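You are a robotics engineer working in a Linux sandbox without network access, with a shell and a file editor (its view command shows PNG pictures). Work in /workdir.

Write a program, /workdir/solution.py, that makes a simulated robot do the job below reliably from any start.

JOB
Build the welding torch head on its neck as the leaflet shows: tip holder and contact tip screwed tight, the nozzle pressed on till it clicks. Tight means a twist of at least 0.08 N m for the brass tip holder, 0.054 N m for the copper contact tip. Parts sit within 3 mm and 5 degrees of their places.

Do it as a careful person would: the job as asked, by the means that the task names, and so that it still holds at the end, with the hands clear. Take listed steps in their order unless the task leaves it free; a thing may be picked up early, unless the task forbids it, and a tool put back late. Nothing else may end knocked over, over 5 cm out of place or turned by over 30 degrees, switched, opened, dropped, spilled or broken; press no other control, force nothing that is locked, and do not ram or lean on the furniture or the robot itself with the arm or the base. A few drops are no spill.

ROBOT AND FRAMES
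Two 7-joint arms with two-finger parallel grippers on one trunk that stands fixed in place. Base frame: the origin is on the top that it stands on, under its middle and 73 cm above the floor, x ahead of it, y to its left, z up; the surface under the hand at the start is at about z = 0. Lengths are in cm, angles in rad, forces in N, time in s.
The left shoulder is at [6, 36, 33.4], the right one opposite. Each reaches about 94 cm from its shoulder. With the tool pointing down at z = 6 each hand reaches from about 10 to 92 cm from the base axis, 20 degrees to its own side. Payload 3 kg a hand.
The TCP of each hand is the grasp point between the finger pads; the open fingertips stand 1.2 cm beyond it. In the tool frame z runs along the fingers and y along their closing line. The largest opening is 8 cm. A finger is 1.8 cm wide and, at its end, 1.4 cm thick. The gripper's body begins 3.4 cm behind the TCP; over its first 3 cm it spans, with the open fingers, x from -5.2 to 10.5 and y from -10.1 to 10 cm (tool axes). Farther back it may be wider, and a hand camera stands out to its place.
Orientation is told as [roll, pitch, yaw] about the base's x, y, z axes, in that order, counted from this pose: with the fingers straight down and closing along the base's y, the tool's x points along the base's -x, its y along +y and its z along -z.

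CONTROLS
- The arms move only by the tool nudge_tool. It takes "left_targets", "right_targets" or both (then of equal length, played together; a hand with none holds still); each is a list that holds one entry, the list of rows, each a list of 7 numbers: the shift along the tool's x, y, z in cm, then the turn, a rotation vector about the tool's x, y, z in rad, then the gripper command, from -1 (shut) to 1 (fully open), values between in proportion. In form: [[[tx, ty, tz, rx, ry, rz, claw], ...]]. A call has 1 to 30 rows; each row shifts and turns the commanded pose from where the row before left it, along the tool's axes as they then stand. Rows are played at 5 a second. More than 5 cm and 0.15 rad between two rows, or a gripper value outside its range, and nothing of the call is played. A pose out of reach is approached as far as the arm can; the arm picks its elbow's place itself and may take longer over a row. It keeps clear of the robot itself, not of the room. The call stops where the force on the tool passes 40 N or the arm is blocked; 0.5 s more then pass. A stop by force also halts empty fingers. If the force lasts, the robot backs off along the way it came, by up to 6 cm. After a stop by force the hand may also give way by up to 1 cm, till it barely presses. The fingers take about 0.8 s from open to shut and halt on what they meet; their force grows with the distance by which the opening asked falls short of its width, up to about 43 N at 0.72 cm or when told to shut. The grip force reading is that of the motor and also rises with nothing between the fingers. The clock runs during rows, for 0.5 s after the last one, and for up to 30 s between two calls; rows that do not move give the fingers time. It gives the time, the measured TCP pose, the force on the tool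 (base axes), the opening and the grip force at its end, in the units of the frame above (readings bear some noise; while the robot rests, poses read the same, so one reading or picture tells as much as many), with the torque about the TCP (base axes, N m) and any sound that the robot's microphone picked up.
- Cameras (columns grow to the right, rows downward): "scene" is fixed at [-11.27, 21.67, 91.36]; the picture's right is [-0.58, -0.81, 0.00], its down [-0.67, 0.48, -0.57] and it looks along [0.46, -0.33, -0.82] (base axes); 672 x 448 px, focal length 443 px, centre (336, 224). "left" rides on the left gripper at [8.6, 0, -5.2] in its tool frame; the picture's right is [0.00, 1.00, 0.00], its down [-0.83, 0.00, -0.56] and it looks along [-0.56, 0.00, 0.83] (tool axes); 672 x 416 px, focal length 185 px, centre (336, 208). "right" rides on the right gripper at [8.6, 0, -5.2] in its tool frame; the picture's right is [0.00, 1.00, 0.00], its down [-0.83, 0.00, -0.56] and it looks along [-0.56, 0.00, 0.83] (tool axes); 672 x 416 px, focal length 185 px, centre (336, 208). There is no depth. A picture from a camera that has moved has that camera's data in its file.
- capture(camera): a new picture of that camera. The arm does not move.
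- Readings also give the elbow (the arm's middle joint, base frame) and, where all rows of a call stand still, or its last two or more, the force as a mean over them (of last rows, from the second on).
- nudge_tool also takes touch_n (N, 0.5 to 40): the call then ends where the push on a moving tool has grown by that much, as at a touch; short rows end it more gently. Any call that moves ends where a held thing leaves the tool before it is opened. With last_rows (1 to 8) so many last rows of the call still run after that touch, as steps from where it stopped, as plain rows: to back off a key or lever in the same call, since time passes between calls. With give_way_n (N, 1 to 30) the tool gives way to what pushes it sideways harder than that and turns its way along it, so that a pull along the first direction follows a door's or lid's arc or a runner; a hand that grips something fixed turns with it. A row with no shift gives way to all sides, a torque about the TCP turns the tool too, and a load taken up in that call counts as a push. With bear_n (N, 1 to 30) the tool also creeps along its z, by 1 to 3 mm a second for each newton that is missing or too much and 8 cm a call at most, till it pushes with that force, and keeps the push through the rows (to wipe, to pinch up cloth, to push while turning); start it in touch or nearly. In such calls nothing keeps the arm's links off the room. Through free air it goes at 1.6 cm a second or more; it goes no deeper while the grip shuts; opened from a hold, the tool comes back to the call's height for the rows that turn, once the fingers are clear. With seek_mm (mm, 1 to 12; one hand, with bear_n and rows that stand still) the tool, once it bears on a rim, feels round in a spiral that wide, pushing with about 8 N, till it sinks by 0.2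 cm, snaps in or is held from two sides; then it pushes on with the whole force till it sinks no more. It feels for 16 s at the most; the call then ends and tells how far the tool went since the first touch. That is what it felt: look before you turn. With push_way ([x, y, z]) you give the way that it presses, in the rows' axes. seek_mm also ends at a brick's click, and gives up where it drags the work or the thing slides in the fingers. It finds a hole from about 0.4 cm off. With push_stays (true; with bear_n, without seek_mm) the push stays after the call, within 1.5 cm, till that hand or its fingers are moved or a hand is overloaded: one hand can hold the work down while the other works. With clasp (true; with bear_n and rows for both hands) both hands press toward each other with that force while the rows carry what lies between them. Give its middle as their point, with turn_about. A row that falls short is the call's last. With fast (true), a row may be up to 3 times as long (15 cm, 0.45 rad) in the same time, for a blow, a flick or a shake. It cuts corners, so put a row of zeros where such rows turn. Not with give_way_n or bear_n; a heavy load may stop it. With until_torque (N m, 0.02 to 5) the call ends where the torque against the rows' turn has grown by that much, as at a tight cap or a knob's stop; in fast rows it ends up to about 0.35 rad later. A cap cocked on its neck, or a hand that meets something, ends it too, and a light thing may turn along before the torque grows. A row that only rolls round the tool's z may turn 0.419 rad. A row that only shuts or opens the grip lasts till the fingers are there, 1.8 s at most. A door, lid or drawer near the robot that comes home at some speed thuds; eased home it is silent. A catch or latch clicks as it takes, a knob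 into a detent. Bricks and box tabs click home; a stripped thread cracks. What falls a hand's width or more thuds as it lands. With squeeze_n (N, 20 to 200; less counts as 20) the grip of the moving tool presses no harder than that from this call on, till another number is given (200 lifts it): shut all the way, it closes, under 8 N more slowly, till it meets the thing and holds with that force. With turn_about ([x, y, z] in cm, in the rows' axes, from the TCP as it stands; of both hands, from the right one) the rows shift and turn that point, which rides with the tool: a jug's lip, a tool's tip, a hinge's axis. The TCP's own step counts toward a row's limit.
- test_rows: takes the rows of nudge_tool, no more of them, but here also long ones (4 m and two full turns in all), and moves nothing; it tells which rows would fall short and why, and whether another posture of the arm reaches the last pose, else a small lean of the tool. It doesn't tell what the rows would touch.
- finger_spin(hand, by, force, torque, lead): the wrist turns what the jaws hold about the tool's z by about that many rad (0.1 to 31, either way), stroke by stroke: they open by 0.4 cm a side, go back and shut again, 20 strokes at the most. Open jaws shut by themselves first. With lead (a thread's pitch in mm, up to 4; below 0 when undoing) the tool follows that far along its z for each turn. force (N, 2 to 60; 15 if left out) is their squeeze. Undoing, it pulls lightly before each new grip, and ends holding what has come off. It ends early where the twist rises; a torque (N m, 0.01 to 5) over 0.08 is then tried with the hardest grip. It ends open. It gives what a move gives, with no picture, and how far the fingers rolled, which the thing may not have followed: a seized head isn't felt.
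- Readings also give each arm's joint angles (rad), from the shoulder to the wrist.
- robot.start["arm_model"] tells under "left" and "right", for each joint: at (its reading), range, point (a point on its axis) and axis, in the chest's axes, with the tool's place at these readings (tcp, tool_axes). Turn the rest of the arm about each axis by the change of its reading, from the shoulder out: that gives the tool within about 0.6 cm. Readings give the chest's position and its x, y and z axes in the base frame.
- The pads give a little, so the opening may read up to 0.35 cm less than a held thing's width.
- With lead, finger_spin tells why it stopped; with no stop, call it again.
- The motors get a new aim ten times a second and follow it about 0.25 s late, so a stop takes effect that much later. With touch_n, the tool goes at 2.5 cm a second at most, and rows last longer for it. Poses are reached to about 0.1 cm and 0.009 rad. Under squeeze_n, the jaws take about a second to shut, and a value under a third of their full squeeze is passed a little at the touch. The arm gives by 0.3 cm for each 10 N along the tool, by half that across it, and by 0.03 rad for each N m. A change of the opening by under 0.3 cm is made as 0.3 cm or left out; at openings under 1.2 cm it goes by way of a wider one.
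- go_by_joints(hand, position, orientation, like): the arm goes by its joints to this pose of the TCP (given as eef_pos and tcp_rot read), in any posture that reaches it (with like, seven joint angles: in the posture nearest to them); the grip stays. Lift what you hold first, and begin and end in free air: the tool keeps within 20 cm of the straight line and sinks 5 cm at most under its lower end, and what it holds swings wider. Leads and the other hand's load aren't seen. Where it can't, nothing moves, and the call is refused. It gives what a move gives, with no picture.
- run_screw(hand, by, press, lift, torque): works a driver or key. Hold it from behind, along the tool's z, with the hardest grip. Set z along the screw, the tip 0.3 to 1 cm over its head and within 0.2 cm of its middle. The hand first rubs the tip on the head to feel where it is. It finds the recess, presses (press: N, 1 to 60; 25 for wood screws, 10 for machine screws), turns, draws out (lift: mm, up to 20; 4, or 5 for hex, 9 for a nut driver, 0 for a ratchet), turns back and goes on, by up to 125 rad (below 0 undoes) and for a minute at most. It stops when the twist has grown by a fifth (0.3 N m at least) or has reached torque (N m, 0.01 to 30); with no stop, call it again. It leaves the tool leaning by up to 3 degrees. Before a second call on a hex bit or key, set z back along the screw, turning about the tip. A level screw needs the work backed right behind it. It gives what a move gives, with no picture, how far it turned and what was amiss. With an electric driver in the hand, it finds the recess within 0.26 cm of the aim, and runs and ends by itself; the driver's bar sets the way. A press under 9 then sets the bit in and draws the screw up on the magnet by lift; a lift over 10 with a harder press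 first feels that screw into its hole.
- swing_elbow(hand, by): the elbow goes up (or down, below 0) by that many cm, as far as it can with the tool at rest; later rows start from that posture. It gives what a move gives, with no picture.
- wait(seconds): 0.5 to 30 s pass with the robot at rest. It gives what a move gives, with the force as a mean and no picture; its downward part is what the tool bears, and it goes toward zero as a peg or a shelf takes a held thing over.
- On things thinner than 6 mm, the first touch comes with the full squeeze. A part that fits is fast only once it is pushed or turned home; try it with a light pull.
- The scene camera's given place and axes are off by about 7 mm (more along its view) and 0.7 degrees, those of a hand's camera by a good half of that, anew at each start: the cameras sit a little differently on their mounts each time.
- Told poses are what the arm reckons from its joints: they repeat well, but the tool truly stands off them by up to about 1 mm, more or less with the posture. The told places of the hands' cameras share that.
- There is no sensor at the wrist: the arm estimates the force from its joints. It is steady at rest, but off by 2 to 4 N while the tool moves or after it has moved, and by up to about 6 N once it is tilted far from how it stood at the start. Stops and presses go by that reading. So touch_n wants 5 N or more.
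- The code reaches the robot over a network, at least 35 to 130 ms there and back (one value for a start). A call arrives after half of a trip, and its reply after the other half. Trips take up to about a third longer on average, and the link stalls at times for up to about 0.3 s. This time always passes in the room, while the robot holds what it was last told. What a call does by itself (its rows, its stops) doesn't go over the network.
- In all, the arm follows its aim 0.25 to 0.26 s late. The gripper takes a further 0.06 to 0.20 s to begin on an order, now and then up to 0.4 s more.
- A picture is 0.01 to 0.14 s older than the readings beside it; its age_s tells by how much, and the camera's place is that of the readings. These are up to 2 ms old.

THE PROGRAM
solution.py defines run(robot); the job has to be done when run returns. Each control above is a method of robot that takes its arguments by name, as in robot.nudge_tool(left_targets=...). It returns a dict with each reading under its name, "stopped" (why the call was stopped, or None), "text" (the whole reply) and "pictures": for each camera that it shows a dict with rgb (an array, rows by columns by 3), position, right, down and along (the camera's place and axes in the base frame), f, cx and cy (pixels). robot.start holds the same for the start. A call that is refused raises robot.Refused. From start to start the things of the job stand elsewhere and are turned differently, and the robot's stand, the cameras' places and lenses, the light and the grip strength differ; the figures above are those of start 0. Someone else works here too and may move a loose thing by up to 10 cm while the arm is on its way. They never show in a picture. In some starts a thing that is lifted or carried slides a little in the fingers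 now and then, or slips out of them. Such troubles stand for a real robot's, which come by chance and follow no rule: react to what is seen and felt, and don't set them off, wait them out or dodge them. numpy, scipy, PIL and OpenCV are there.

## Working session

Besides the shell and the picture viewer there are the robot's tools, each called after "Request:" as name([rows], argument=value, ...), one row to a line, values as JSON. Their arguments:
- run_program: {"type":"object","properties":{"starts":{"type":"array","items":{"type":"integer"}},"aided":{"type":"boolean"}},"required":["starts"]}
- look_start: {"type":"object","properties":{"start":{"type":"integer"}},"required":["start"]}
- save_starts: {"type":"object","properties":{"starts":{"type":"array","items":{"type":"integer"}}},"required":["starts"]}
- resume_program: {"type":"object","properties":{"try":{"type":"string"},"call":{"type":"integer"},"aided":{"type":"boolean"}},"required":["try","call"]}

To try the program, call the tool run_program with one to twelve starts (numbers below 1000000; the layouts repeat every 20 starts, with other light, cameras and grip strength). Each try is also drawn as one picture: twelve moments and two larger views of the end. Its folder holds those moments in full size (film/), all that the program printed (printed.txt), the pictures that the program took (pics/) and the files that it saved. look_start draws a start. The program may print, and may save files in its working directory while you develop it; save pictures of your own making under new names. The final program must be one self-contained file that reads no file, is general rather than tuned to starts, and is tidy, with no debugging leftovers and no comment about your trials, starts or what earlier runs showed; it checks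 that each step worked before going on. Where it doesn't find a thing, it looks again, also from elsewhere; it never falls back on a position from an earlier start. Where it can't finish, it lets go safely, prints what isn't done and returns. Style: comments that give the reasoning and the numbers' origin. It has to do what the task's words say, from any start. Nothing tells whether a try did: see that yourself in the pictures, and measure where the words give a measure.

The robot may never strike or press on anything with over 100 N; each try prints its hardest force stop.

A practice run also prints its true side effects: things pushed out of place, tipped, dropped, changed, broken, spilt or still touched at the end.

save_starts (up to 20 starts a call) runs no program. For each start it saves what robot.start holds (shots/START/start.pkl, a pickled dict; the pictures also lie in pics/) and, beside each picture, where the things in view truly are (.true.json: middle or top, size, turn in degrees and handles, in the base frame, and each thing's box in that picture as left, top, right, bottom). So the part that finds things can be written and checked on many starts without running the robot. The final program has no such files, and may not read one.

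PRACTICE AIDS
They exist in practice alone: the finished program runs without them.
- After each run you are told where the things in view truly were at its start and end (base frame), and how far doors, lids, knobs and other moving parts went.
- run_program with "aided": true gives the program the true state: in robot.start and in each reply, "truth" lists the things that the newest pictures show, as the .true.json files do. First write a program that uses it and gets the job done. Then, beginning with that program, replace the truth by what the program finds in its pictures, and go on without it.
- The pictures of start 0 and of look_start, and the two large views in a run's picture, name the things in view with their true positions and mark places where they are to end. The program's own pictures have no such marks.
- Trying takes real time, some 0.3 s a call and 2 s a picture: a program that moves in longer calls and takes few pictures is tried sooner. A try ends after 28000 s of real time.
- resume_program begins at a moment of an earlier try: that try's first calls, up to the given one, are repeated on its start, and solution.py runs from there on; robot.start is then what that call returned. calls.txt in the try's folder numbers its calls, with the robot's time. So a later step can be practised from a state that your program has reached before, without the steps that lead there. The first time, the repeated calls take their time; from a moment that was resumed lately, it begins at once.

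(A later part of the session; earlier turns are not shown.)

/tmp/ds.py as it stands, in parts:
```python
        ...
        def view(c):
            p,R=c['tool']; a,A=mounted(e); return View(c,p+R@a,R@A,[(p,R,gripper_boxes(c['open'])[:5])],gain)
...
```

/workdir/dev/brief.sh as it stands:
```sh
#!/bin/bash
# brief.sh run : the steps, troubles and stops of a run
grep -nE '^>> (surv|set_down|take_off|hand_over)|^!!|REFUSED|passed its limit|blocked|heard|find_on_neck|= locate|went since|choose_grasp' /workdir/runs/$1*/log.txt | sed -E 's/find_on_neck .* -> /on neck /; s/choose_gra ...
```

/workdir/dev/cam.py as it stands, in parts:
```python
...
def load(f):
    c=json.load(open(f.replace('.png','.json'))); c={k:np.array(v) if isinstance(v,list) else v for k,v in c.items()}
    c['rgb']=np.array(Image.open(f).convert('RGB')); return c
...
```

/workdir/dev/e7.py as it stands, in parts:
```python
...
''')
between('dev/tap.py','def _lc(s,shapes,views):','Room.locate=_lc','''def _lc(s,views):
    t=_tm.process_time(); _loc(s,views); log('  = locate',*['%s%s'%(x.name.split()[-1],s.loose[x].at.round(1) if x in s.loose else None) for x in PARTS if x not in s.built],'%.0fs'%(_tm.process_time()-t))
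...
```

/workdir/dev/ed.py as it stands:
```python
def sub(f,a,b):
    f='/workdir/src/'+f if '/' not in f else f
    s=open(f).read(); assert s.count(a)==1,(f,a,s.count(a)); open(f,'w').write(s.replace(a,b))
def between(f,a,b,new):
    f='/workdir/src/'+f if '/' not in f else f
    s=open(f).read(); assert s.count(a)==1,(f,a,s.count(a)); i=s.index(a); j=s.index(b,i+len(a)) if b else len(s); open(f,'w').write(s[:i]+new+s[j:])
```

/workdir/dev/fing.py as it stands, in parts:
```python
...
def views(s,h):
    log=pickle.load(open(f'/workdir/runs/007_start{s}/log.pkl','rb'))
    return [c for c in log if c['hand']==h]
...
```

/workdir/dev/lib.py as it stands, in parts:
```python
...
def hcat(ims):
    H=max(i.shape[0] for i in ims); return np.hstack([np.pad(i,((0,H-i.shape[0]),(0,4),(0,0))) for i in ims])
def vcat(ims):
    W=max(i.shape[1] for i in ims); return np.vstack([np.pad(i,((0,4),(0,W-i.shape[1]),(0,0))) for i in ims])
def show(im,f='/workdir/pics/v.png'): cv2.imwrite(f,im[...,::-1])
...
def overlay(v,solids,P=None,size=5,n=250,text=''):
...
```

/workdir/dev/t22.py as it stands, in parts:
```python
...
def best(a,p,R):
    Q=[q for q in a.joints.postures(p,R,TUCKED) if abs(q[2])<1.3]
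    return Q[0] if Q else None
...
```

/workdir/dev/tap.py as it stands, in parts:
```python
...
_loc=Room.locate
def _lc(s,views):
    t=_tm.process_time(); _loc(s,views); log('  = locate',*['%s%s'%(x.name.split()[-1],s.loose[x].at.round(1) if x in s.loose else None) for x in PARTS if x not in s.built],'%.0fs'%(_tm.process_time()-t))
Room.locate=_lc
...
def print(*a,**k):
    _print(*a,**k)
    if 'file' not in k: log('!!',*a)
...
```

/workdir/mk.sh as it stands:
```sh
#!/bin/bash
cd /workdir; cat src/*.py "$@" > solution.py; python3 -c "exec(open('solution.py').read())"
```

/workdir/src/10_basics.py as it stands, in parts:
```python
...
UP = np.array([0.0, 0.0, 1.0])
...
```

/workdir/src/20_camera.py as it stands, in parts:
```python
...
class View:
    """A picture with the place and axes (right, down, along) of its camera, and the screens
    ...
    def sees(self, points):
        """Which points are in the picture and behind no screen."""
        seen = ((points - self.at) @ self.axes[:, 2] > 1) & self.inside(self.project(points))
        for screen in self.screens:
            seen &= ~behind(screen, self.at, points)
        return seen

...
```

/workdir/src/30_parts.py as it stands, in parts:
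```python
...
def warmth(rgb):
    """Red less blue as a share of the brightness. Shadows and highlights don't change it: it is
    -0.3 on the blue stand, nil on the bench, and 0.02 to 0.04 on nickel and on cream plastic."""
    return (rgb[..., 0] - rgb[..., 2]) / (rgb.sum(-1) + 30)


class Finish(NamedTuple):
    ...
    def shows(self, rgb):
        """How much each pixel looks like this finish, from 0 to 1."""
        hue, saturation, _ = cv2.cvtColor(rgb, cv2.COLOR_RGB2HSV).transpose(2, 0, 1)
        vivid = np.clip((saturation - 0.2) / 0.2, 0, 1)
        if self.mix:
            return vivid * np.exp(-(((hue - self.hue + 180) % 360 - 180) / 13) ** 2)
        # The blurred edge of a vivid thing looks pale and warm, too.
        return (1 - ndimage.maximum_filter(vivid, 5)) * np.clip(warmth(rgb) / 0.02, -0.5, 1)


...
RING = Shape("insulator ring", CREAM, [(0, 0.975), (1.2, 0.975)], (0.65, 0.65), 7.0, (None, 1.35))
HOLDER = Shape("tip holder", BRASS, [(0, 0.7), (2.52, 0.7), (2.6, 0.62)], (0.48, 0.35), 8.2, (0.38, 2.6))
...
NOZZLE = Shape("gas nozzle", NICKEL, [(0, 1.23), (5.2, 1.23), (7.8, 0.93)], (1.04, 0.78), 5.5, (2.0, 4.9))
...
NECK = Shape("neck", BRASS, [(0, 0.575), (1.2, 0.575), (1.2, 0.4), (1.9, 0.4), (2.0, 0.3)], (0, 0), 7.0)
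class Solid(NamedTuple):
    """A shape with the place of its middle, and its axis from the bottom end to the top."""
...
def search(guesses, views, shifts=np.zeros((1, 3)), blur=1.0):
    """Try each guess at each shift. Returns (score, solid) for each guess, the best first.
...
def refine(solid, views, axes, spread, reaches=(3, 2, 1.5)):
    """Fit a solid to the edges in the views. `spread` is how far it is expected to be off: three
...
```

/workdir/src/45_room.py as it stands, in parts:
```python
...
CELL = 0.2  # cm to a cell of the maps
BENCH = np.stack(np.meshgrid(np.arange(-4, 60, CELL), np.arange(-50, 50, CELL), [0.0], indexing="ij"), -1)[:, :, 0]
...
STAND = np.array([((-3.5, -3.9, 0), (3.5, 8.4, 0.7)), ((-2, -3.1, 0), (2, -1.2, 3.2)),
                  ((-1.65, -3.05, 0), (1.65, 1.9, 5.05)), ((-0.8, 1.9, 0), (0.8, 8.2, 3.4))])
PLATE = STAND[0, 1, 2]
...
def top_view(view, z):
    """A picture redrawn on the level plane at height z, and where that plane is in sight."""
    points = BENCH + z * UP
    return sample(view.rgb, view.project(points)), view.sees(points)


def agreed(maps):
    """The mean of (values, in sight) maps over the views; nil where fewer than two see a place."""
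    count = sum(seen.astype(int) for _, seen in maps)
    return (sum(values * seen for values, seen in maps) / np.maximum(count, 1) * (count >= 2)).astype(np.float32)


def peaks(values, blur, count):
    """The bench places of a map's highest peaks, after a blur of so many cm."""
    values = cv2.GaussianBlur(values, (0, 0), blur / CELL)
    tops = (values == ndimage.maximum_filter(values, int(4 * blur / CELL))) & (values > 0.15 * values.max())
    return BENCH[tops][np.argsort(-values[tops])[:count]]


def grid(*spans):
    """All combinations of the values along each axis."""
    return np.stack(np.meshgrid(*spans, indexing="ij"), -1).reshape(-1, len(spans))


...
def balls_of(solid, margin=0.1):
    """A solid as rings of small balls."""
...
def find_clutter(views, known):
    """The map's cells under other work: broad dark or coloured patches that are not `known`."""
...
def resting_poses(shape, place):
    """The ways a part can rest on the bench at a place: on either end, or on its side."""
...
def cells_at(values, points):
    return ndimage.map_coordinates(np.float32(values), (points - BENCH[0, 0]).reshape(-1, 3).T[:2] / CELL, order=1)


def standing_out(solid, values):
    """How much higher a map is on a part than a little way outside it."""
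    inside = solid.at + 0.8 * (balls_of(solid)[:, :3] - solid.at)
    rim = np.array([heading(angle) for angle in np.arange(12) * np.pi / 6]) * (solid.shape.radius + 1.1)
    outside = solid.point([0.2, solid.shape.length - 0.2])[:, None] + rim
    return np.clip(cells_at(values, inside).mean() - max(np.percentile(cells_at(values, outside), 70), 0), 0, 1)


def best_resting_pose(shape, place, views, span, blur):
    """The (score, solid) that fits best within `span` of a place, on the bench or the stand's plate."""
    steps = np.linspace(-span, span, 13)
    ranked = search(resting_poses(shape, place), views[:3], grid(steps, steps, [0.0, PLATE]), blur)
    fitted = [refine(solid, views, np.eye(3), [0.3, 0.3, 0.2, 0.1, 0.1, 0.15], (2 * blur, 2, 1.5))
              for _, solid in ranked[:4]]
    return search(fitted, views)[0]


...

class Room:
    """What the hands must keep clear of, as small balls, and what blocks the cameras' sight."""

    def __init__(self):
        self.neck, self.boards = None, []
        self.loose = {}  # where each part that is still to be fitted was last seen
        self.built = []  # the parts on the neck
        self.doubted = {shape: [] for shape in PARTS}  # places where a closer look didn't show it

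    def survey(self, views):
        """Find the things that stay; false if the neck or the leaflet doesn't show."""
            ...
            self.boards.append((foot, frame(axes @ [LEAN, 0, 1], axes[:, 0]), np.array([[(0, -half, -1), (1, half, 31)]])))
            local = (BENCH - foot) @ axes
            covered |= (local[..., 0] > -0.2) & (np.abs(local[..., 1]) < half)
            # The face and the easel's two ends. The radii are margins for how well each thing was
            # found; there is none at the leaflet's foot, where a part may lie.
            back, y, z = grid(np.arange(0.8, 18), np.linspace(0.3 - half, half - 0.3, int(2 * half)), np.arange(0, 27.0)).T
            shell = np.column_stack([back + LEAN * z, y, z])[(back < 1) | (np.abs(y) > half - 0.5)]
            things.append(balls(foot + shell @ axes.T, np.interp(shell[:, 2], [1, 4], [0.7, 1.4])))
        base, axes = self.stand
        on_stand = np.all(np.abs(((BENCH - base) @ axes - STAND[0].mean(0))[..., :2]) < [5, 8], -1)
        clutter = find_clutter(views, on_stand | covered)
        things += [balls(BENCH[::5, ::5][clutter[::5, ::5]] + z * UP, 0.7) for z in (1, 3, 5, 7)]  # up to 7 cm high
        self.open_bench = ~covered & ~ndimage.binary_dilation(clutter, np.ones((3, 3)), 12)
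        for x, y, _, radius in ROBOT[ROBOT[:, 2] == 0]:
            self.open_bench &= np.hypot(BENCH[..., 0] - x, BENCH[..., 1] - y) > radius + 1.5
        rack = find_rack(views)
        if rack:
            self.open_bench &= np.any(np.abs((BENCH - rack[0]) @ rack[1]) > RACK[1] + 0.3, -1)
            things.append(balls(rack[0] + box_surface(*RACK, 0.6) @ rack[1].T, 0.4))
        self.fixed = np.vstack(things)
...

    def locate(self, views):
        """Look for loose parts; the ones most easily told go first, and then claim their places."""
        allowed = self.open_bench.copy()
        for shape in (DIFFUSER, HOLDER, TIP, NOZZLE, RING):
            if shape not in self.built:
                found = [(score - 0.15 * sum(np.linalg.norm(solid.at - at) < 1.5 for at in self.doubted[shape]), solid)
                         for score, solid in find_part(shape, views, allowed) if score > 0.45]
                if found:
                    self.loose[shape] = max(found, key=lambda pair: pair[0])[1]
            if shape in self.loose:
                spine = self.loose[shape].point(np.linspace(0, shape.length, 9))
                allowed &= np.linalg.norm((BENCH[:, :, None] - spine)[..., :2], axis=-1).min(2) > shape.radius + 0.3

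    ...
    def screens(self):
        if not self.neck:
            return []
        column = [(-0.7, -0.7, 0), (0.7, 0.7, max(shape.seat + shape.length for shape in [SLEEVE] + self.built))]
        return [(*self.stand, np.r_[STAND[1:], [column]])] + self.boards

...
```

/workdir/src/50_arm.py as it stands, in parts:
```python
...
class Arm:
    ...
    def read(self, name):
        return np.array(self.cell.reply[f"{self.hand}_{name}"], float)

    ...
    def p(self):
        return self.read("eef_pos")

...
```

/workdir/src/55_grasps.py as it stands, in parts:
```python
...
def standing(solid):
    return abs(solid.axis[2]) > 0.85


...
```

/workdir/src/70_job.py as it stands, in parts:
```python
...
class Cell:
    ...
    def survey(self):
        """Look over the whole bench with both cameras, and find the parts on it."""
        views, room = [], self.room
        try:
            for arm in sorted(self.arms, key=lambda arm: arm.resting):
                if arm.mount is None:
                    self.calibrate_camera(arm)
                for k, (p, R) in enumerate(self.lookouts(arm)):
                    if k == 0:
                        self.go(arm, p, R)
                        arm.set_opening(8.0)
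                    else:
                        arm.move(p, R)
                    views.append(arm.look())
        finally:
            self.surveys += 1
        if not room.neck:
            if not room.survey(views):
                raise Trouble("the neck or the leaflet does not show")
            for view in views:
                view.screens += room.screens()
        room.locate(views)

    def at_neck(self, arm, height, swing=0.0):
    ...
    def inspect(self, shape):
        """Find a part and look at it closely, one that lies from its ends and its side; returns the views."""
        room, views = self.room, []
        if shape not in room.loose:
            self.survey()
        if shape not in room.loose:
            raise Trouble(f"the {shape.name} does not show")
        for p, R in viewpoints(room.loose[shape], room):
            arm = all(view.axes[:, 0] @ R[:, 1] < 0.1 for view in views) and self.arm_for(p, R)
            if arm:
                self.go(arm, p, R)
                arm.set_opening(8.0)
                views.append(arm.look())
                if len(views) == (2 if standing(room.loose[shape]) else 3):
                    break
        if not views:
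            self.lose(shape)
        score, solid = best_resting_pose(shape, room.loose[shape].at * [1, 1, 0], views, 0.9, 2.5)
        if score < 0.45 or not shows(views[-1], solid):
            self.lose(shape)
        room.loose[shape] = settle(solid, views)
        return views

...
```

View /workdir/pics/v.png

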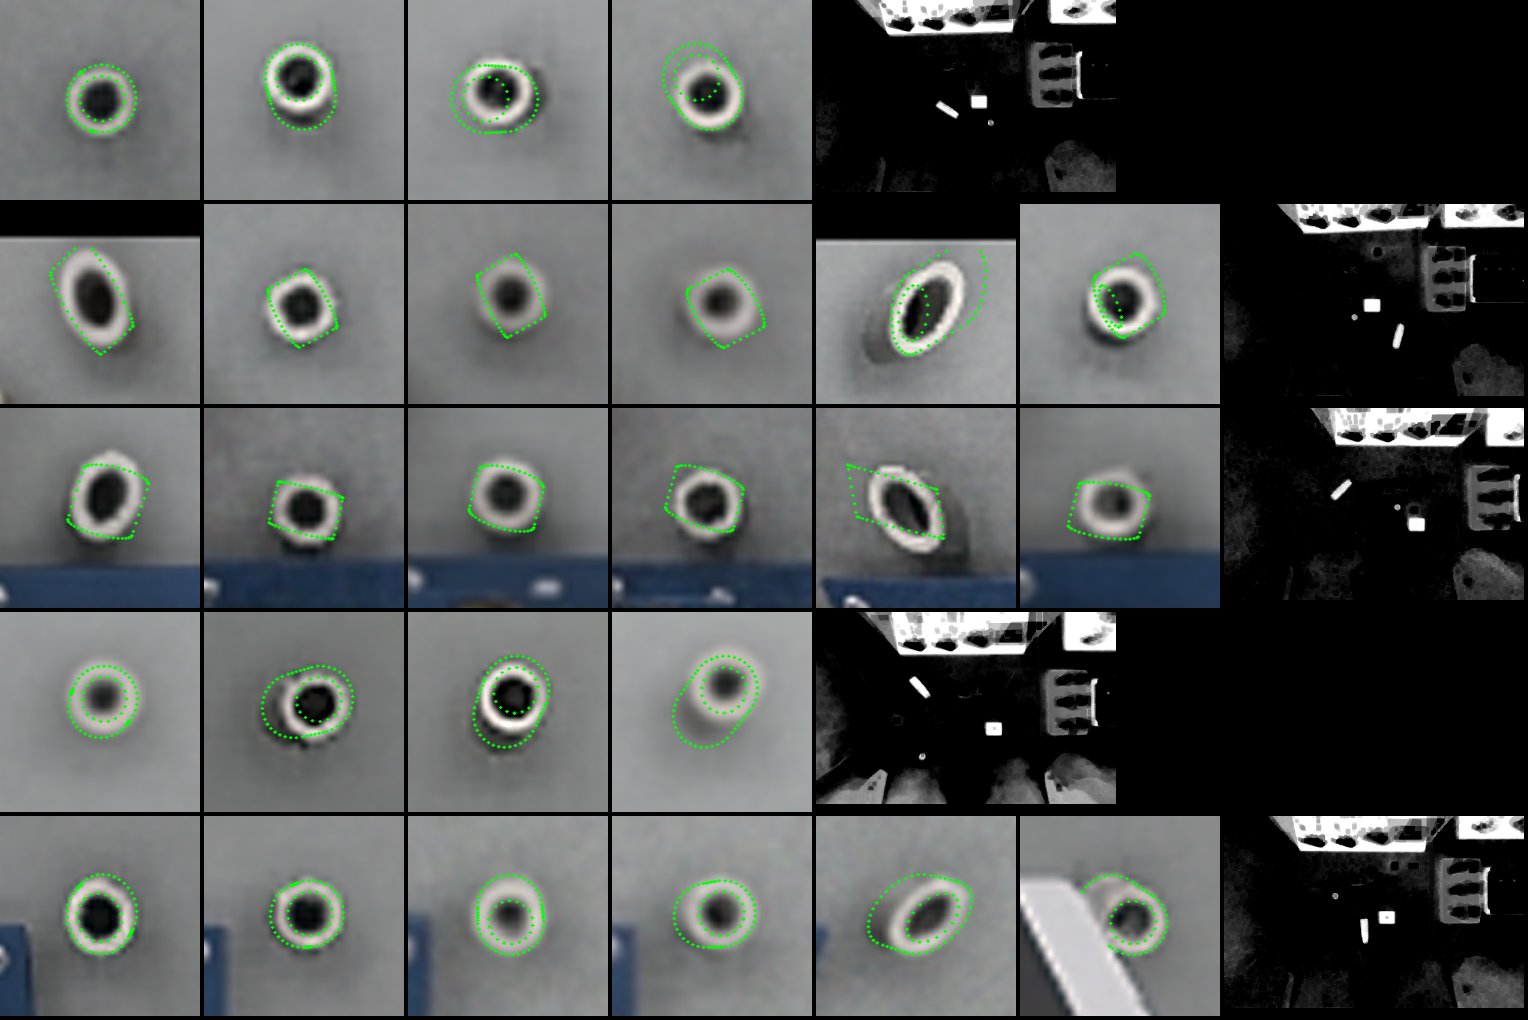

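```bash
cd /workdir && cat > /tmp/e.py <<'E'
exec(open('/workdir/dev/ed.py').read())
f='src/45_room.py'
between(f,'def best_resting_pose','class Room','''def best_resting_pose(shape, place, floors, views, span, blur):
    """The (score, solid) that fits best within `span` of a place, on a floor at one of these heights."""
    steps = np.linspace(-span, span, 13)
    ranked = [solid for _, solid in search(resting_poses(shape, place), views[:3], grid(steps, steps, floors), blur)]
    # Blur takes more from a standing part, whose mouth lies close inside its outline.
    fitted = [refine(solid, views, np.eye(3), [0.3, 0.3, 0.2, 0.1, 0.1, 0.15], (2 * blur, 2, 1.5))
              for rank, solid in enumerate(ranked) if rank < 3 or solid.axis[2]]
    return search(fitted, views)[0]


def find_part(shape, views, allowed, floors):
    """Where a part may lie, as (score, solid): at the patches of its finish, the pose whose
    outline fits best. The true part scores 0.6 to 0.9."""
    values = agreed([(shape.finish.shows(rgb), seen)
                     for rgb, seen in (top_view(view, shape.radius + 0.3) for view in views)])
    values = ndimage.grey_closing(values, 5)  # over a bore's dark mouth
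    blur, found = (shape.radius + shape.length / 2) / 3, []
    # Less the surroundings' share, so that large things of the same finish don't count.
    for place in peaks((values - cv2.GaussianBlur(values, (0, 0), 3 * blur / CELL)) * allowed, blur, 9):
        seeing = sorted((view for view in views if view.sees(place + UP)),
                        key=lambda view: np.linalg.norm(view.at - place))
        score, solid = best_resting_pose(shape, place, floors(place), seeing, 0.15 * shape.length + 0.4, 1.5)
        found.append((score * (0.4 + 0.6 * standing_out(solid, values)), solid))
    return found


''')
sub(f,'''        base, axes = self.stand
        on_stand = np.all(np.abs(((BENCH - base) @ axes - STAND[0].mean(0))[..., :2]) < [5, 8], -1)
        clutter = find_clutter(views, on_stand | covered)
''','''        clutter = find_clutter(views, self.at_plate(BENCH) | covered)
''')
sub(f,'''    def locate(self, views):''','''    def at_plate(self, places):
        """Which places are on the stand's plate, or within 1.5 cm of it."""
        local = ((places - self.stand[0]) @ self.stand[1])[..., :2]
        return np.all((local > STAND[0, 0, :2] - 1.5) & (local < STAND[0, 1, :2] + 1.5), -1)

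    def floors(self, place):
        return [0.0, PLATE] if self.at_plate(place) else [0.0]

    def locate(self, views):''')
sub(f,'find_part(shape, views, allowed) if','find_part(shape, views, allowed, self.floors) if')
sub('src/70_job.py','''        score, solid = best_resting_pose(shape, room.loose[shape].at * [1, 1, 0], views, 0.9, 2.5)
''','''        place = room.loose[shape].at * [1, 1, 0]
        score, solid = best_resting_pose(shape, place, room.floors(place), views, 0.9, 2.5)
''')
sub('src/30_parts.py','''        hue, saturation, _ = cv2''','''        hue, saturation, value = cv2''')
sub('src/30_parts.py','''        # The blurred edge of a vivid thing looks pale and warm, too.
        return (1 - ndimage.maximum_filter(vivid, 5)) * np.clip(warmth(rgb) / 0.02, -0.5, 1)''','''        # The blurred edge of a vivid thing looks pale and warm, too, and so may a black thing.
        pale = (1 - ndimage.maximum_filter(vivid, 5)) * np.clip((value - 50) / 30, 0, 1)
        return pale * np.clip(warmth(rgb) / 0.02, -0.5, 1)''')
E
python3 /tmp/e.py; cat > dev/loc.py <<'E'
exec(open('/workdir/dev/lib.py').read())
import os,sys
np.set_printoptions(precision=1)
D=pickle.load(open('/workdir/dev/surv.pkl','rb'))
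for s in sorted(D)[int(sys.argv[1])::2]:
    V=[View(*a) for a in D[s][0]]; room=Room(); f='/tmp/room%d.pkl'%s
    if os.path.exists(f): room.stand,room.boards,room.open_bench,at=pickle.load(open(f,'rb')); room.neck=Solid(NECK,at,UP)
    else: room.survey(V); pickle.dump((room.stand,room.boards,room.open_bench,room.neck.at),open(f,'wb'))
    for v in V: v.screens+=room.screens()
    o=[]; fp=find_part
    def find_part(sh,*a):
        F=fp(sh,*a); t=[t for t in D[s][1] if t['name'].endswith(sh.name)][0]; P=np.array(t['centre'])
        tr=[(a,b) for a,b in F if np.linalg.norm(b.at-P)<1.2]; fa=[a for a,b in F if np.linalg.norm(b.at-P)>=(1.2 if sh is not NOZZLE else 3)]
        a,b=max(tr,key=lambda p:p[0]) if tr else (0,None)
        o.append('%s %.2f/%.2f%s'%(sh.name.split()[-1][:4],a,max(fa+[0]),'' if b and standing(b)==(t['tilt']<45 or t['tilt']>135) and np.linalg.norm(b.at-P)<.4 else ' POSE'))
        return F
    room.locate(V); find_part=fp
    print(s,*o,sep=' | ',flush=True)
E
export OMP_NUM_THREADS=1 OPENBLAS_NUM_THREADS=1; time (python3 dev/loc.py 0 >/tmp/o0 & python3 dev/loc.py 1 >/tmp/o1; wait); cat /tmp/o0 /tmp/o1
```

```text
0 | diff 0.87/0.25 | hold 0.79/0.39 | tip 0.70/0.00 | nozz 0.72/0.27 | ring 0.72/0.37
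9 | diff 0.85/0.29 | hold 0.76/0.53 | tip 0.76/0.00 | nozz 0.80/0.14 | ring 0.67/0.31
12 | diff 0.86/0.31 | hold 0.80/0.52 | tip 0.69/0.00 | nozz 0.81/0.24 | ring 0.81/0.30
101 | diff 0.86/0.29 | hold 0.79/0.51 | tip 0.77/0.00 | nozz 0.72/0.48 | ring 0.68/0.43
104 | diff 0.90/0.29 | hold 0.77/0.40 | tip 0.76/0.00 | nozz 0.87/0.28 | ring 0.74/0.30
106 | diff 0.87/0.24 | hold 0.77/0.40 | tip 0.71/0.00 | nozz 0.84/0.29 | ring 0.62/0.31
108 | diff 0.88/0.26 | hold 0.72/0.43 | tip 0.70/0.00 | nozz 0.82/0.24 | ring 0.74/0.31
111 | diff 0.90/0.25 | hold 0.78/0.45 | tip 0.80/0.00 | nozz 0.83/0.32 | ring 0.65/0.41
114 | diff 0.69/0.25 | hold 0.65/0.40 POSE | tip 0.71/0.00 | nozz 0.74/0.39 POSE | ring 0.53/0.43
116 | diff 0.89/0.28 | hold 0.79/0.55 | tip 0.71/0.00 | nozz 0.80/0.23 | ring 0.68/0.40
118 | diff 0.88/0.25 | hold 0.80/0.49 | tip 0.70/0.00 | nozz 0.84/0.20 | ring 0.73/0.30
121 | diff 0.88/0.29 | hold 0.76/0.47 | tip 0.77/0.00 | nozz 0.72/0.24 | ring 0.69/0.25
3 | diff 0.86/0.29 | hold 0.78/0.53 | tip 0.73/0.00 | nozz 0.83/0.36 | ring 0.73/0.29
10 | diff 0.87/0.21 | hold 0.82/0.54 | tip 0.75/0.00 | nozz 0.79/0.38 | ring 0.62/0.61
21 | diff 0.86/0.30 | hold 0.76/0.54 | tip 0.72/0.00 | nozz 0.73/0.23 | ring 0.64/0.37
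102 | diff 0.86/0.27 | hold 0.72/0.35 | tip 0.71/0.00 | nozz 0.82/0.35 | ring 0.70/0.37
105 | diff 0.88/0.24 | hold 0.83/0.55 | tip 0.69/0.00 | nozz 0.81/0.27 | ring 0.66/0.46
107 | diff 0.80/0.27 | hold 0.79/0.31 | tip 0.74/0.00 | nozz 0.74/0.30 | ring 0.63/0.50
110 | diff 0.86/0.20 | hold 0.80/0.55 | tip 0.77/0.00 | nozz 0.80/0.19 | ring 0.66/0.31
113 | diff 0.84/0.29 | hold 0.80/0.54 | tip 0.69/0.00 | nozz 0.71/0.21 | ring 0.71/0.47
115 | diff 0.86/0.28 | hold 0.75/0.38 | tip 0.69/0.00 | nozz 0.64/0.29 | ring 0.67/0.36
117 | diff 0.88/0.24 | hold 0.76/0.52 | tip 0.75/0.00 | nozz 0.74/0.40 | ring 0.61/0.42
119 | diff 0.88/0.28 | hold 0.78/0.58 | tip 0.75/0.00 | nozz 0.80/0.42 | ring 0.62/0.30
124 | diff 0.86/0.28 | hold 0.75/0.50 | tip 0.73/0.00 | nozz 0.84/0.19 | ring 0.63/0.36
real	5m53.571s
user	11m13.463s
sys	0m12.628s
```

```bash
cd /workdir && cat > /tmp/a.py <<'E'
exec(open('/workdir/dev/lib.py').read())
np.set_printoptions(precision=1)
D=pickle.load(open('/workdir/dev/surv.pkl','rb')); out=[]
for s,sh in ((10,RING),(107,RING),(113,RING),(119,HOLDER),(101,NOZZLE)):
    V=[View(*a) for a in D[s][0]]; room=Room()
    room.stand,room.boards,room.open_bench,at=pickle.load(open('/tmp/room%d.pkl'%s,'rb')); room.neck=Solid(NECK,at,UP)
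    for v in V: v.screens+=room.screens()
    fp=find_part; G={}
    def find_part(sh,*a): G[sh]=fp(sh,*a); return G[sh]
    room.locate(V); find_part=fp
    a,b=sorted(G[sh],key=lambda p:-p[0])[1]; print(s,a,b.at,b.axis)
    out.append(hcat([overlay(v,[b],None,8,200,'%.2f'%a) for v in V if v.sees(b.at)] or [np.zeros((10,10,3),np.uint8)]))
show(vcat(out))
E
python3 /tmp/a.py
```

```text
10 0.6058335540864276 [ 53.1 -39.9   1.1] [1.  0.  0.3]
107 0.49542753538364914 [ 48.1 -39.4   1. ] [1.  0.1 0.1]
113 0.46923789922039005 [ 48.5 -29.7   1. ] [ 0.6  0.8 -0. ]
119 0.5843878511748439 [ 21.5 -10.    0. ] [-1. -0.  0.]
101 0.4822287795323407 [45.5 14.9  0.9] [ 0.   1.  -0.1]
```

View /workdir/pics/v.png

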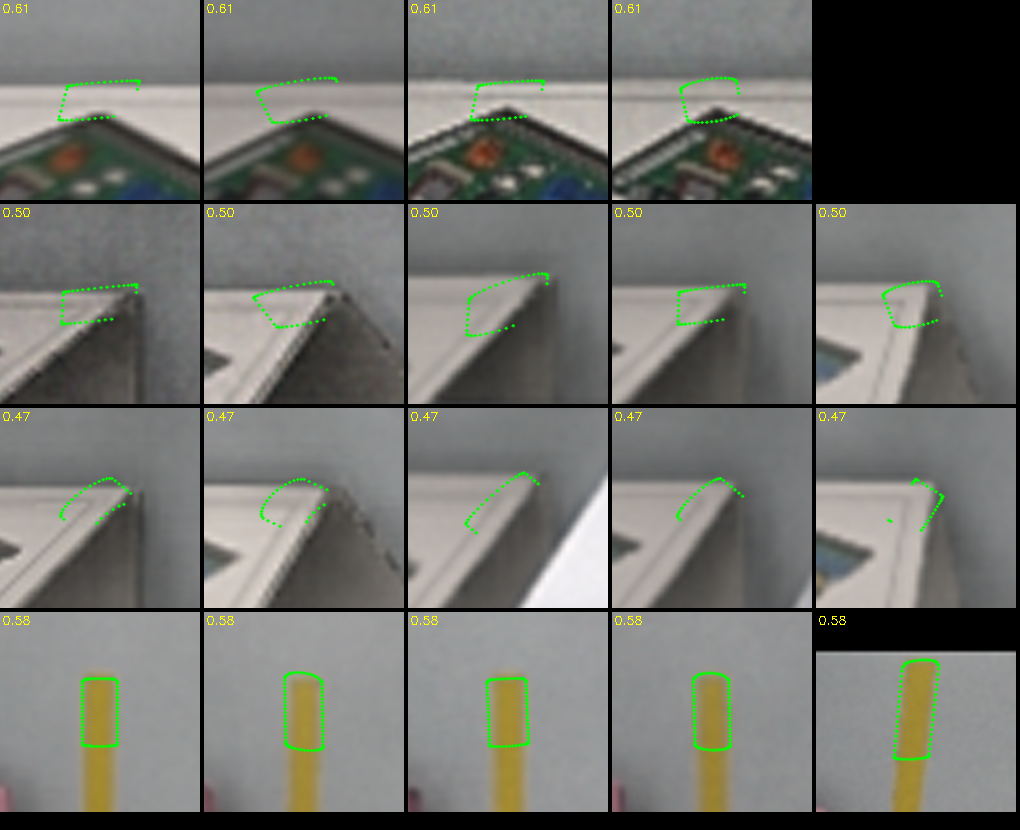

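```bash
cd /workdir && cat > /tmp/e.py <<'E'
exec(open('/workdir/dev/ed.py').read())
f='src/45_room.py'
sub(f,'''        found.append((score * (0.4 + 0.6 * standing_out(solid, values)), solid))
''','''        # Flat tape fits a part that is sunk in the bench, and a leaflet's foot a pale one inside it.
        sunk = min(balls_of(solid)[:, 2].min(), 0)
        if shape.finish.mix or cells_at(allowed, solid.at) > 0.5:
            found.append((score * (0.4 + 0.6 * standing_out(solid, values)) * np.exp(-(sunk / 0.9) ** 2), solid))
''')
sub(f,'''    def locate(self, views):
        """Look for loose parts; the ones most easily told go first, and then claim their places."""''','''    def locate(self, views, least=0.45):
        """Look for loose parts that score this much; the ones most easily told go first, and then
        claim their places."""''')
sub(f,'if score > 0.45]','if score > least]')
sub('src/70_job.py','        room.locate(views)\n','        room.locate(views, 0.45 if self.surveys <= 3 else 0.3)  # in the end, a faint likeness is worth a close look\n')
sub('dev/tap.py','def _lc(s,views):\n    t=_tm.process_time(); _loc(s,views);','def _lc(s,*a):\n    t=_tm.process_time(); _loc(s,*a);')
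E
python3 /tmp/e.py; export OMP_NUM_THREADS=1 OPENBLAS_NUM_THREADS=1; time (python3 dev/loc.py 0 >/tmp/o0 & python3 dev/loc.py 1 >/tmp/o1; wait); cat /tmp/o0 /tmp/o1; ./mk.sh dev/tap.py
```

```text
0 | diff 0.87/0.23 | hold 0.78/0.31 | tip 0.69/0.00 | nozz 0.71/0.24 | ring 0.72/0.35
9 | diff 0.85/0.29 | hold 0.75/0.52 | tip 0.76/0.00 | nozz 0.79/0.12 | ring 0.67/0.29
12 | diff 0.86/0.31 | hold 0.78/0.40 | tip 0.69/0.00 | nozz 0.81/0.21 | ring 0.81/0.29
101 | diff 0.86/0.29 | hold 0.78/0.48 | tip 0.75/0.00 | nozz 0.72/0.22 | ring 0.68/0.29
104 | diff 0.89/0.28 | hold 0.74/0.29 | tip 0.74/0.00 | nozz 0.84/0.13 | ring 0.73/0.29
106 | diff 0.87/0.24 | hold 0.76/0.31 | tip 0.68/0.00 | nozz 0.81/0.12 | ring 0.62/0.29
108 | diff 0.88/0.26 | hold 0.67/0.21 | tip 0.69/0.00 | nozz 0.70/0.24 | ring 0.74/0.31
111 | diff 0.90/0.25 | hold 0.76/0.31 | tip 0.76/0.00 | nozz 0.82/0.19 | ring 0.65/0.34
114 | diff 0.69/0.25 | hold 0.48/0.31 POSE | tip 0.71/0.00 | nozz 0.74/0.25 POSE | ring 0.53/0.28
116 | diff 0.89/0.25 | hold 0.79/0.55 | tip 0.69/0.00 | nozz 0.77/0.22 | ring 0.68/0.25
118 | diff 0.88/0.23 | hold 0.79/0.40 | tip 0.70/0.00 | nozz 0.72/0.20 | ring 0.73/0.22
121 | diff 0.88/0.29 | hold 0.74/0.46 | tip 0.76/0.00 | nozz 0.68/0.20 | ring 0.69/0.25
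3 | diff 0.86/0.29 | hold 0.78/0.44 | tip 0.73/0.00 | nozz 0.82/0.21 | ring 0.73/0.29
10 | diff 0.87/0.21 | hold 0.82/0.32 | tip 0.70/0.00 | nozz 0.68/0.16 | ring 0.60/0.00
21 | diff 0.86/0.30 | hold 0.76/0.53 | tip 0.72/0.00 | nozz 0.73/0.17 | ring 0.63/0.33
102 | diff 0.86/0.27 | hold 0.70/0.32 | tip 0.54/0.00 | nozz 0.81/0.21 | ring 0.70/0.36
105 | diff 0.84/0.24 | hold 0.80/0.34 | tip 0.67/0.00 | nozz 0.74/0.11 | ring 0.66/0.30
107 | diff 0.80/0.24 | hold 0.79/0.27 | tip 0.66/0.00 | nozz 0.66/0.23 | ring 0.63/0.30
110 | diff 0.86/0.20 | hold 0.77/0.28 | tip 0.76/0.00 | nozz 0.79/0.15 | ring 0.65/0.26
113 | diff 0.84/0.29 | hold 0.79/0.46 | tip 0.66/0.00 | nozz 0.69/0.15 | ring 0.71/0.35
115 | diff 0.86/0.28 | hold 0.73/0.30 | tip 0.68/0.00 | nozz 0.64/0.23 | ring 0.67/0.35
117 | diff 0.88/0.24 | hold 0.76/0.36 | tip 0.74/0.00 | nozz 0.68/0.14 | ring 0.61/0.25
119 | diff 0.88/0.28 | hold 0.78/0.36 | tip 0.68/0.00 | nozz 0.64/0.14 | ring 0.60/0.30
124 | diff 0.84/0.26 | hold 0.75/0.46 | tip 0.66/0.00 | nozz 0.82/0.19 | ring 0.63/0.28
real	2m9.180s
user	4m2.532s
sys	0m6.195s
```

```bash
cd /workdir && cat > /tmp/e.py <<'E'
exec(open('/workdir/dev/ed.py').read())
f='src/45_room.py'
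between(f,'        # Flat tape fits','    return found','''        if shape.finish.mix or cells_at(allowed, solid.at) > 0.5:  # a leaflet's foot looks like a pale part
            found.append((score * (0.4 + 0.6 * standing_out(solid, values)), solid))
''')
E
python3 /tmp/e.py; ./mk.sh dev/tap.py; python3 -c "import ast;ast.parse(open('solution.py').read())"
```

```text
(no output)
```

Request:
run_program(starts=[113,116,112,103,109,100], aided=true)

```text
start 113: the program ran to its end; ended at 948 s after 454 calls; force stops 0; side effects: none; picture: runs/048_start113/film.png
truly, at the start (base frame, cm): insulator ring middle [29.7, 11.8, 0.6], turned 169.0 degrees; gas diffuser middle [20.7, 12.1, 1.1], turned -102.0 degrees; brass tip holder middle [24.9, 4.1, 0.7], turned -175.0 degrees; copper contact tip middle [18.8, -13.0, 0.5], turned 82.0 degrees; gas nozzle middle [34.5, -4.6, 1.2], turned -118.0 degrees; torch head leaflet middle [54.4, 15.5, 13.3], turned -98.0 degrees; striped capacitor middle [37.0, -26.5, 3.5], turned -90.0 degrees; board relay middle [37.5, -32.9, 2.1], turned 0.0 degrees; striped capacitor middle [30.0, -26.5, 3.5], turned 0.0 degrees
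truly, at the end (base frame, cm): insulator ring middle [32.0, 2.0, 7.6], turned -89.0 degrees; gas diffuser middle [32.0, 2.0, 9.3], turned -73.0 degrees; brass tip holder middle [32.0, 2.0, 9.5], turned -119.0 degrees; copper contact tip middle [32.0, 2.0, 11.7], turned 35.0 degrees; gas nozzle middle [32.1, 2.0, 9.5], turned -63.0 degrees; power board leaflet middle [57.4, -50.0, 13.3], turned -90.0 degrees
The torch head is built.

start 116: the program ran to its end; ended at 1374 s after 694 calls; force stops 0; side effects: none; picture: runs/048_start116/film.png
truly, at the start (base frame, cm): insulator ring middle [33.3, 12.8, 0.6], turned -171.0 degrees; gas diffuser middle [43.2, -7.1, 1.1], turned 24.0 degrees; brass tip holder middle [43.5, -13.4, 0.7], turned 93.0 degrees; copper contact tip middle [28.8, 5.9, 0.5], turned -26.0 degrees; gas nozzle middle [21.7, 3.0, 1.2], turned -86.0 degrees; torch head leaflet middle [58.2, 3.8, 13.3], turned -91.0 degrees; striped capacitor middle [42.0, -26.5, 3.5], turned -90.0 degrees; striped capacitor middle [35.0, -26.5, 3.5], turned 0.0 degrees; board relay middle [42.5, -32.9, 2.1], turned 0.0 degrees; board relay middle [35.5, -32.9, 2.1], turned 0.0 degrees; pink parts pad middle [35.0, -29.5, 0.6], turned -90.0 degrees; striped capacitor middle [28.0, -26.5, 3.5], turned -180.0 degrees; ring choke middle [28.0, -32.9, 2.6], turned 0.0 degrees; power board leaflet middle [62.4, -50.0, 13.3], turned -90.0 degrees; contact tip rack middle [26.0, -4.5, 0.6], turned -90.0 degrees
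truly, at the end (base frame, cm): copper contact tip middle [37.0, 2.0, 11.6], turned -36.0 degrees; gas nozzle middle [37.1, 2.1, 9.6], turned -119.0 degrees; power board leaflet middle [62.4, -50.0, 13.3], turned -90.0 degrees; grey parts pad middle [35.0, -70.5, 1.1], turned -90.0 degrees
Attempt 1: the insulator ring is not where it was seen.
The torch head is built.

start 112: the program ran to its end; ended at 1223 s after 582 calls; force stops 0; side effects: none; picture: runs/048_start112/film.png
truly, at the start (base frame, cm): insulator ring middle [37.2, 12.8, 0.6], turned 124.0 degrees; gas diffuser middle [32.3, -10.4, 1.1], turned -24.0 degrees; brass tip holder middle [23.7, 6.5, 0.7], turned 41.0 degrees; copper contact tip middle [35.4, -3.2, 1.2], turned 108.0 degrees; gas nozzle middle [20.9, 0.0, 1.2], turned 118.0 degrees; torch head leaflet middle [52.9, 2.2, 13.3], turned -96.0 degrees; power board leaflet middle [57.4, -55.0, 13.3], turned -90.0 degrees; striped capacitor middle [37.0, -31.5, 3.5], turned -90.0 degrees; board relay middle [37.5, -37.9, 2.1], turned 0.0 degrees
truly, at the end (base frame, cm): insulator ring middle [32.0, -3.0, 7.6], turned -7.0 degrees; gas diffuser middle [32.0, -3.0, 9.3], turned 72.0 degrees; brass tip holder middle [32.0, -3.0, 9.4], turned 65.0 degrees; copper contact tip middle [32.0, -3.0, 11.6], turned -148.0 degrees; gas nozzle middle [32.0, -3.0, 9.5], turned -62.0 degrees; power board leaflet middle [57.4, -55.0, 13.3], turned -90.0 degrees
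Attempt 1: the insulator ring is not where it was seen.
The torch head is built.

start 103: the program ran to its end; ended at 956 s after 441 calls; force stops 0; side effects: none; picture: runs/048_start103/film.png
truly, at the start (base frame, cm): insulator ring middle [35.2, -5.9, 0.6], turned 22.0 degrees; gas diffuser middle [27.0, -7.7, 1.1], turned 127.0 degrees; brass tip holder middle [35.0, 24.8, 0.7], turned -82.0 degrees; copper contact tip middle [44.6, 4.2, 0.5], turned 16.0 degrees; gas nozzle middle [19.5, -5.5, 1.2], turned -11.0 degrees; striped capacitor middle [42.0, -21.5, 3.5], turned -90.0 degrees; torch head leaflet middle [60.0, 8.1, 13.3], turned -84.0 degrees; board relay middle [42.5, -27.9, 2.1], turned 0.0 degrees; striped capacitor middle [35.0, -21.5, 3.5], turned 0.0 degrees; board relay middle [35.5, -27.9, 2.1], turned 0.0 degrees; pink parts pad middle [35.0, -24.5, 0.6], turned -90.0 degrees; power board leaflet middle [62.4, -45.0, 13.3], turned -90.0 degrees; striped capacitor middle [28.0, -21.5, 3.5], turned 180.0 degrees; ring choke middle [28.0, -27.9, 2.6], turned 0.0 degrees
truly, at the end (base frame, cm): copper contact tip middle [37.0, 7.0, 11.7], turned 25.0 degrees; gas nozzle middle [37.1, 7.0, 9.5], turned -62.0 degrees; power board leaflet middle [62.4, -45.0, 13.3], turned -90.0 degrees; grey parts pad middle [35.0, -65.5, 1.1], turned -90.0 degrees
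The torch head is built.

start 109: the program ran to its end; ended at 1147 s after 580 calls; force stops 0; side effects: none; picture: runs/048_start109/film.png
truly, at the start (base frame, cm): insulator ring middle [37.8, -5.6, 0.6], turned -157.0 degrees; gas diffuser middle [30.3, -15.3, 1.1], turned 36.0 degrees; brass tip holder middle [35.6, -15.8, 0.7], turned 11.0 degrees; copper contact tip middle [27.7, -11.1, 0.9], turned 177.0 degrees; gas nozzle middle [22.6, 0.0, 1.2], turned -77.0 degrees; striped capacitor middle [37.0, -36.5, 3.5], turned -90.0 degrees; striped capacitor middle [30.0, -36.5, 3.5], turned 0.0 degrees; board relay middle [37.5, -42.9, 2.1], turned 0.0 degrees; torch head leaflet middle [54.3, -5.9, 13.3], turned -93.0 degrees; board relay middle [30.5, -42.9, 2.1], turned 0.0 degrees; striped capacitor middle [23.0, -36.5, 3.5], turned -180.0 degrees; pink parts pad middle [30.0, -39.5, 0.6], turned -90.0 degrees; ring choke middle [23.0, -42.9, 2.6], turned 0.0 degrees; power board leaflet middle [57.4, -60.0, 13.3], turned -90.0 degrees
truly, at the end (base frame, cm): copper contact tip middle [32.0, -8.0, 11.7], turned -17.0 degrees; gas nozzle middle [32.0, -8.0, 9.5], turned 100.0 degrees; power board leaflet middle [57.4, -60.0, 13.3], turned -90.0 degrees; board relay middle [37.5, -42.9, 2.1], turned 0.0 degrees
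Attempt 1: the gas nozzle is not where it was seen.
The torch head is built.

start 100: the program ran to its end; ended at 1347 s after 677 calls; force stops 1, the hardest at 40 N; side effects: none; picture: runs/048_start100/film.png
truly, at the start (base frame, cm): insulator ring middle [27.8, 2.9, 0.6], turned -118.0 degrees; gas diffuser middle [12.9, -3.3, 1.1], turned -131.0 degrees; brass tip holder middle [34.9, -13.9, 0.7], turned 74.0 degrees; copper contact tip middle [39.4, -22.5, 0.5], turned 16.0 degrees; gas nozzle middle [28.4, -23.5, 1.2], turned 87.0 degrees; torch head leaflet middle [55.4, -0.9, 13.3], turned -89.0 degrees; power board leaflet middle [62.4, -60.0, 13.3], turned -90.0 degrees; board relay middle [42.5, -42.9, 2.1], turned 0.0 degrees; striped capacitor middle [42.0, -36.5, 3.5], turned -90.0 degrees; board relay middle [35.5, -42.9, 2.1], turned 0.0 degrees; striped capacitor middle [35.0, -36.5, 3.5], turned 0.0 degrees; pink parts pad middle [35.0, -39.5, 0.6], turned -90.0 degrees; striped capacitor middle [28.0, -36.5, 3.5], turned -180.0 degrees
truly, at the end (base frame, cm): insulator ring middle [37.0, -8.0, 7.6], turned -146.0 degrees; gas diffuser middle [37.0, -8.0, 9.3], turned 171.0 degrees; brass tip holder middle [37.0, -8.0, 9.5], turned 142.0 degrees; copper contact tip middle [37.0, -8.0, 11.7], turned 22.0 degrees; gas nozzle middle [37.1, -8.1, 9.5], turned -72.0 degrees; power board leaflet middle [62.4, -60.0, 13.3], turned -90.0 degrees; board relay middle [42.5, -42.9, 2.1], turned 0.0 degrees; striped capacitor middle [42.0, -36.5, 3.5], turned -90.0 degrees; board relay middle [35.5, -42.9, 2.1], turned 0.0 degrees
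Attempt 1: the tip holder slipped out of the fingers.
Attempt 2: the tip holder slipped out of the fingers.
Attempt 3: the tip holder slipped out of the fingers.
The torch head is built.
```

```bash
cd /workdir; dev/brief.sh 048_start100 190 | head -50; cat dev/why.sh
```

```text
8:>> survey ()
55:  = locate ring[27.8  2.9  0.7] holder[ 35.  -13.9   0.7] diffuser[12.9 -3.3  1.2] tip[ 39.4 -22.5   0.4] nozzle[ 28.4 -23.5   1.1] 17s
107:  = ring [27.78  2.91  0.6 ] left, fit [0. 0. 0.]
140:  = on neck ring@[37.01 -7.95  7.63]/[-0.  0.  1.] 0.3s
173:  = holder [ 34.91 -13.94   0.7 ] left, pass [ 0.  0. 74.]
194:!! Attempt 1: the tip holder slipped out of the fingers.
200:>> survey ()
227:  = locate holder[ 35.1 -13.5   1.3] diffuser[12.9 -3.3  1.1] tip[ 39.4 -22.5   0.4] nozzle[ 28.4 -23.5   1. ] 18s
252:  = holder [ 35.01 -13.51   1.34] left, shift [ -0.   0. -90.]
272:!! Attempt 2: the tip holder slipped out of the fingers.
278:>> survey ()
301:  = locate holder[ 36.9 -15.2   0.6] diffuser[12.9 -3.3  1.2] tip[ 39.4 -22.5   0.4] nozzle[ 28.3 -23.5   1.1] 18s
334:  = holder [ 36.87 -15.28   0.7 ] left, pass [  0.   0. 125.]
354:>> hand_over (, left)
357:!! Attempt 3: the tip holder slipped out of the fingers.
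363:>> survey ()
386:  = locate holder[ 40.6 -17.6   0.6] diffuser[12.9 -3.3  1.2] tip[ 39.4 -22.5   0.5] nozzle[ 28.4 -23.5   1.1] 17s
419:  = holder [ 40.53 -17.67   0.69] left, shift [  0. -10. -26.]
439:>> set_down (, left)
478:  = holder [26.19 -0.18  0.69] left, pass [   0.    0. -178.]
498:>> hand_over (, left)
536:#421 r seek: it sank and  [-0.01, -0.01, -0.01]
545:  = on neck holder@[37.05 -8.01  9.93]/[-0.  0.  1.] 0.2s
564:  = on neck holder@[37.02 -7.99  9.43]/[-0.   -0.01  1.  ] 0.2s
592:  = diffuser [12.94 -3.32  1.15] left, fit [ 0. 20. 30.]
622:  = on neck diffuser@[37.02 -7.97  9.41]/[ 0. -0.  1.] 0.2s
655:  = tip [ 39.41 -22.49   0.52] left, pass [-0.  0. 16.]
675:>> hand_over (, left)
709:#558 r seek: it sank and  [0.0, -0.01, 0.0]
718:  = on neck tip@[37.08 -7.99 11.95]/[-0.01 -0.    1.  ] 0.2s
737:  = on neck tip@[37.06 -7.98 11.54]/[-0.01 -0.    1.  ] 0.1s
773:  = nozzle [ 28.38 -23.52   1.24] left, pass [ 0.  0. -2.]
793:>> hand_over (, left)
835:  = on neck nozzle@[37.03 -8.   10.08]/[-0.01  0.    1.  ] 0.2s
842:#666 r [37.11, -7.96, 10.29] heard: snap
851:  = on neck nozzle@[37.09 -8.08  9.37]/[ 0.01 -0.02  1.  ] 0.3s
856:!! The torch head is built.
#!/bin/bash
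# why.sh run pattern before [after] [partword]
grep -B$3 -A${4:-0} -E "$2" /workdir/runs/$1/log.txt | grep -v "= shows\|wide_bore" | sed -E "s/(capture [a-z]+) .*(${5:-holder} [^ ]+ [^ ]+ [^ ]+).*/\1 \2/; s/settle .* -> /settle /; s/ t [0-9.]+//; s/stopped in row//; s/targets=/n/; s/refit_held .* -> /refit /" | cut -c1-${6:-175}
```

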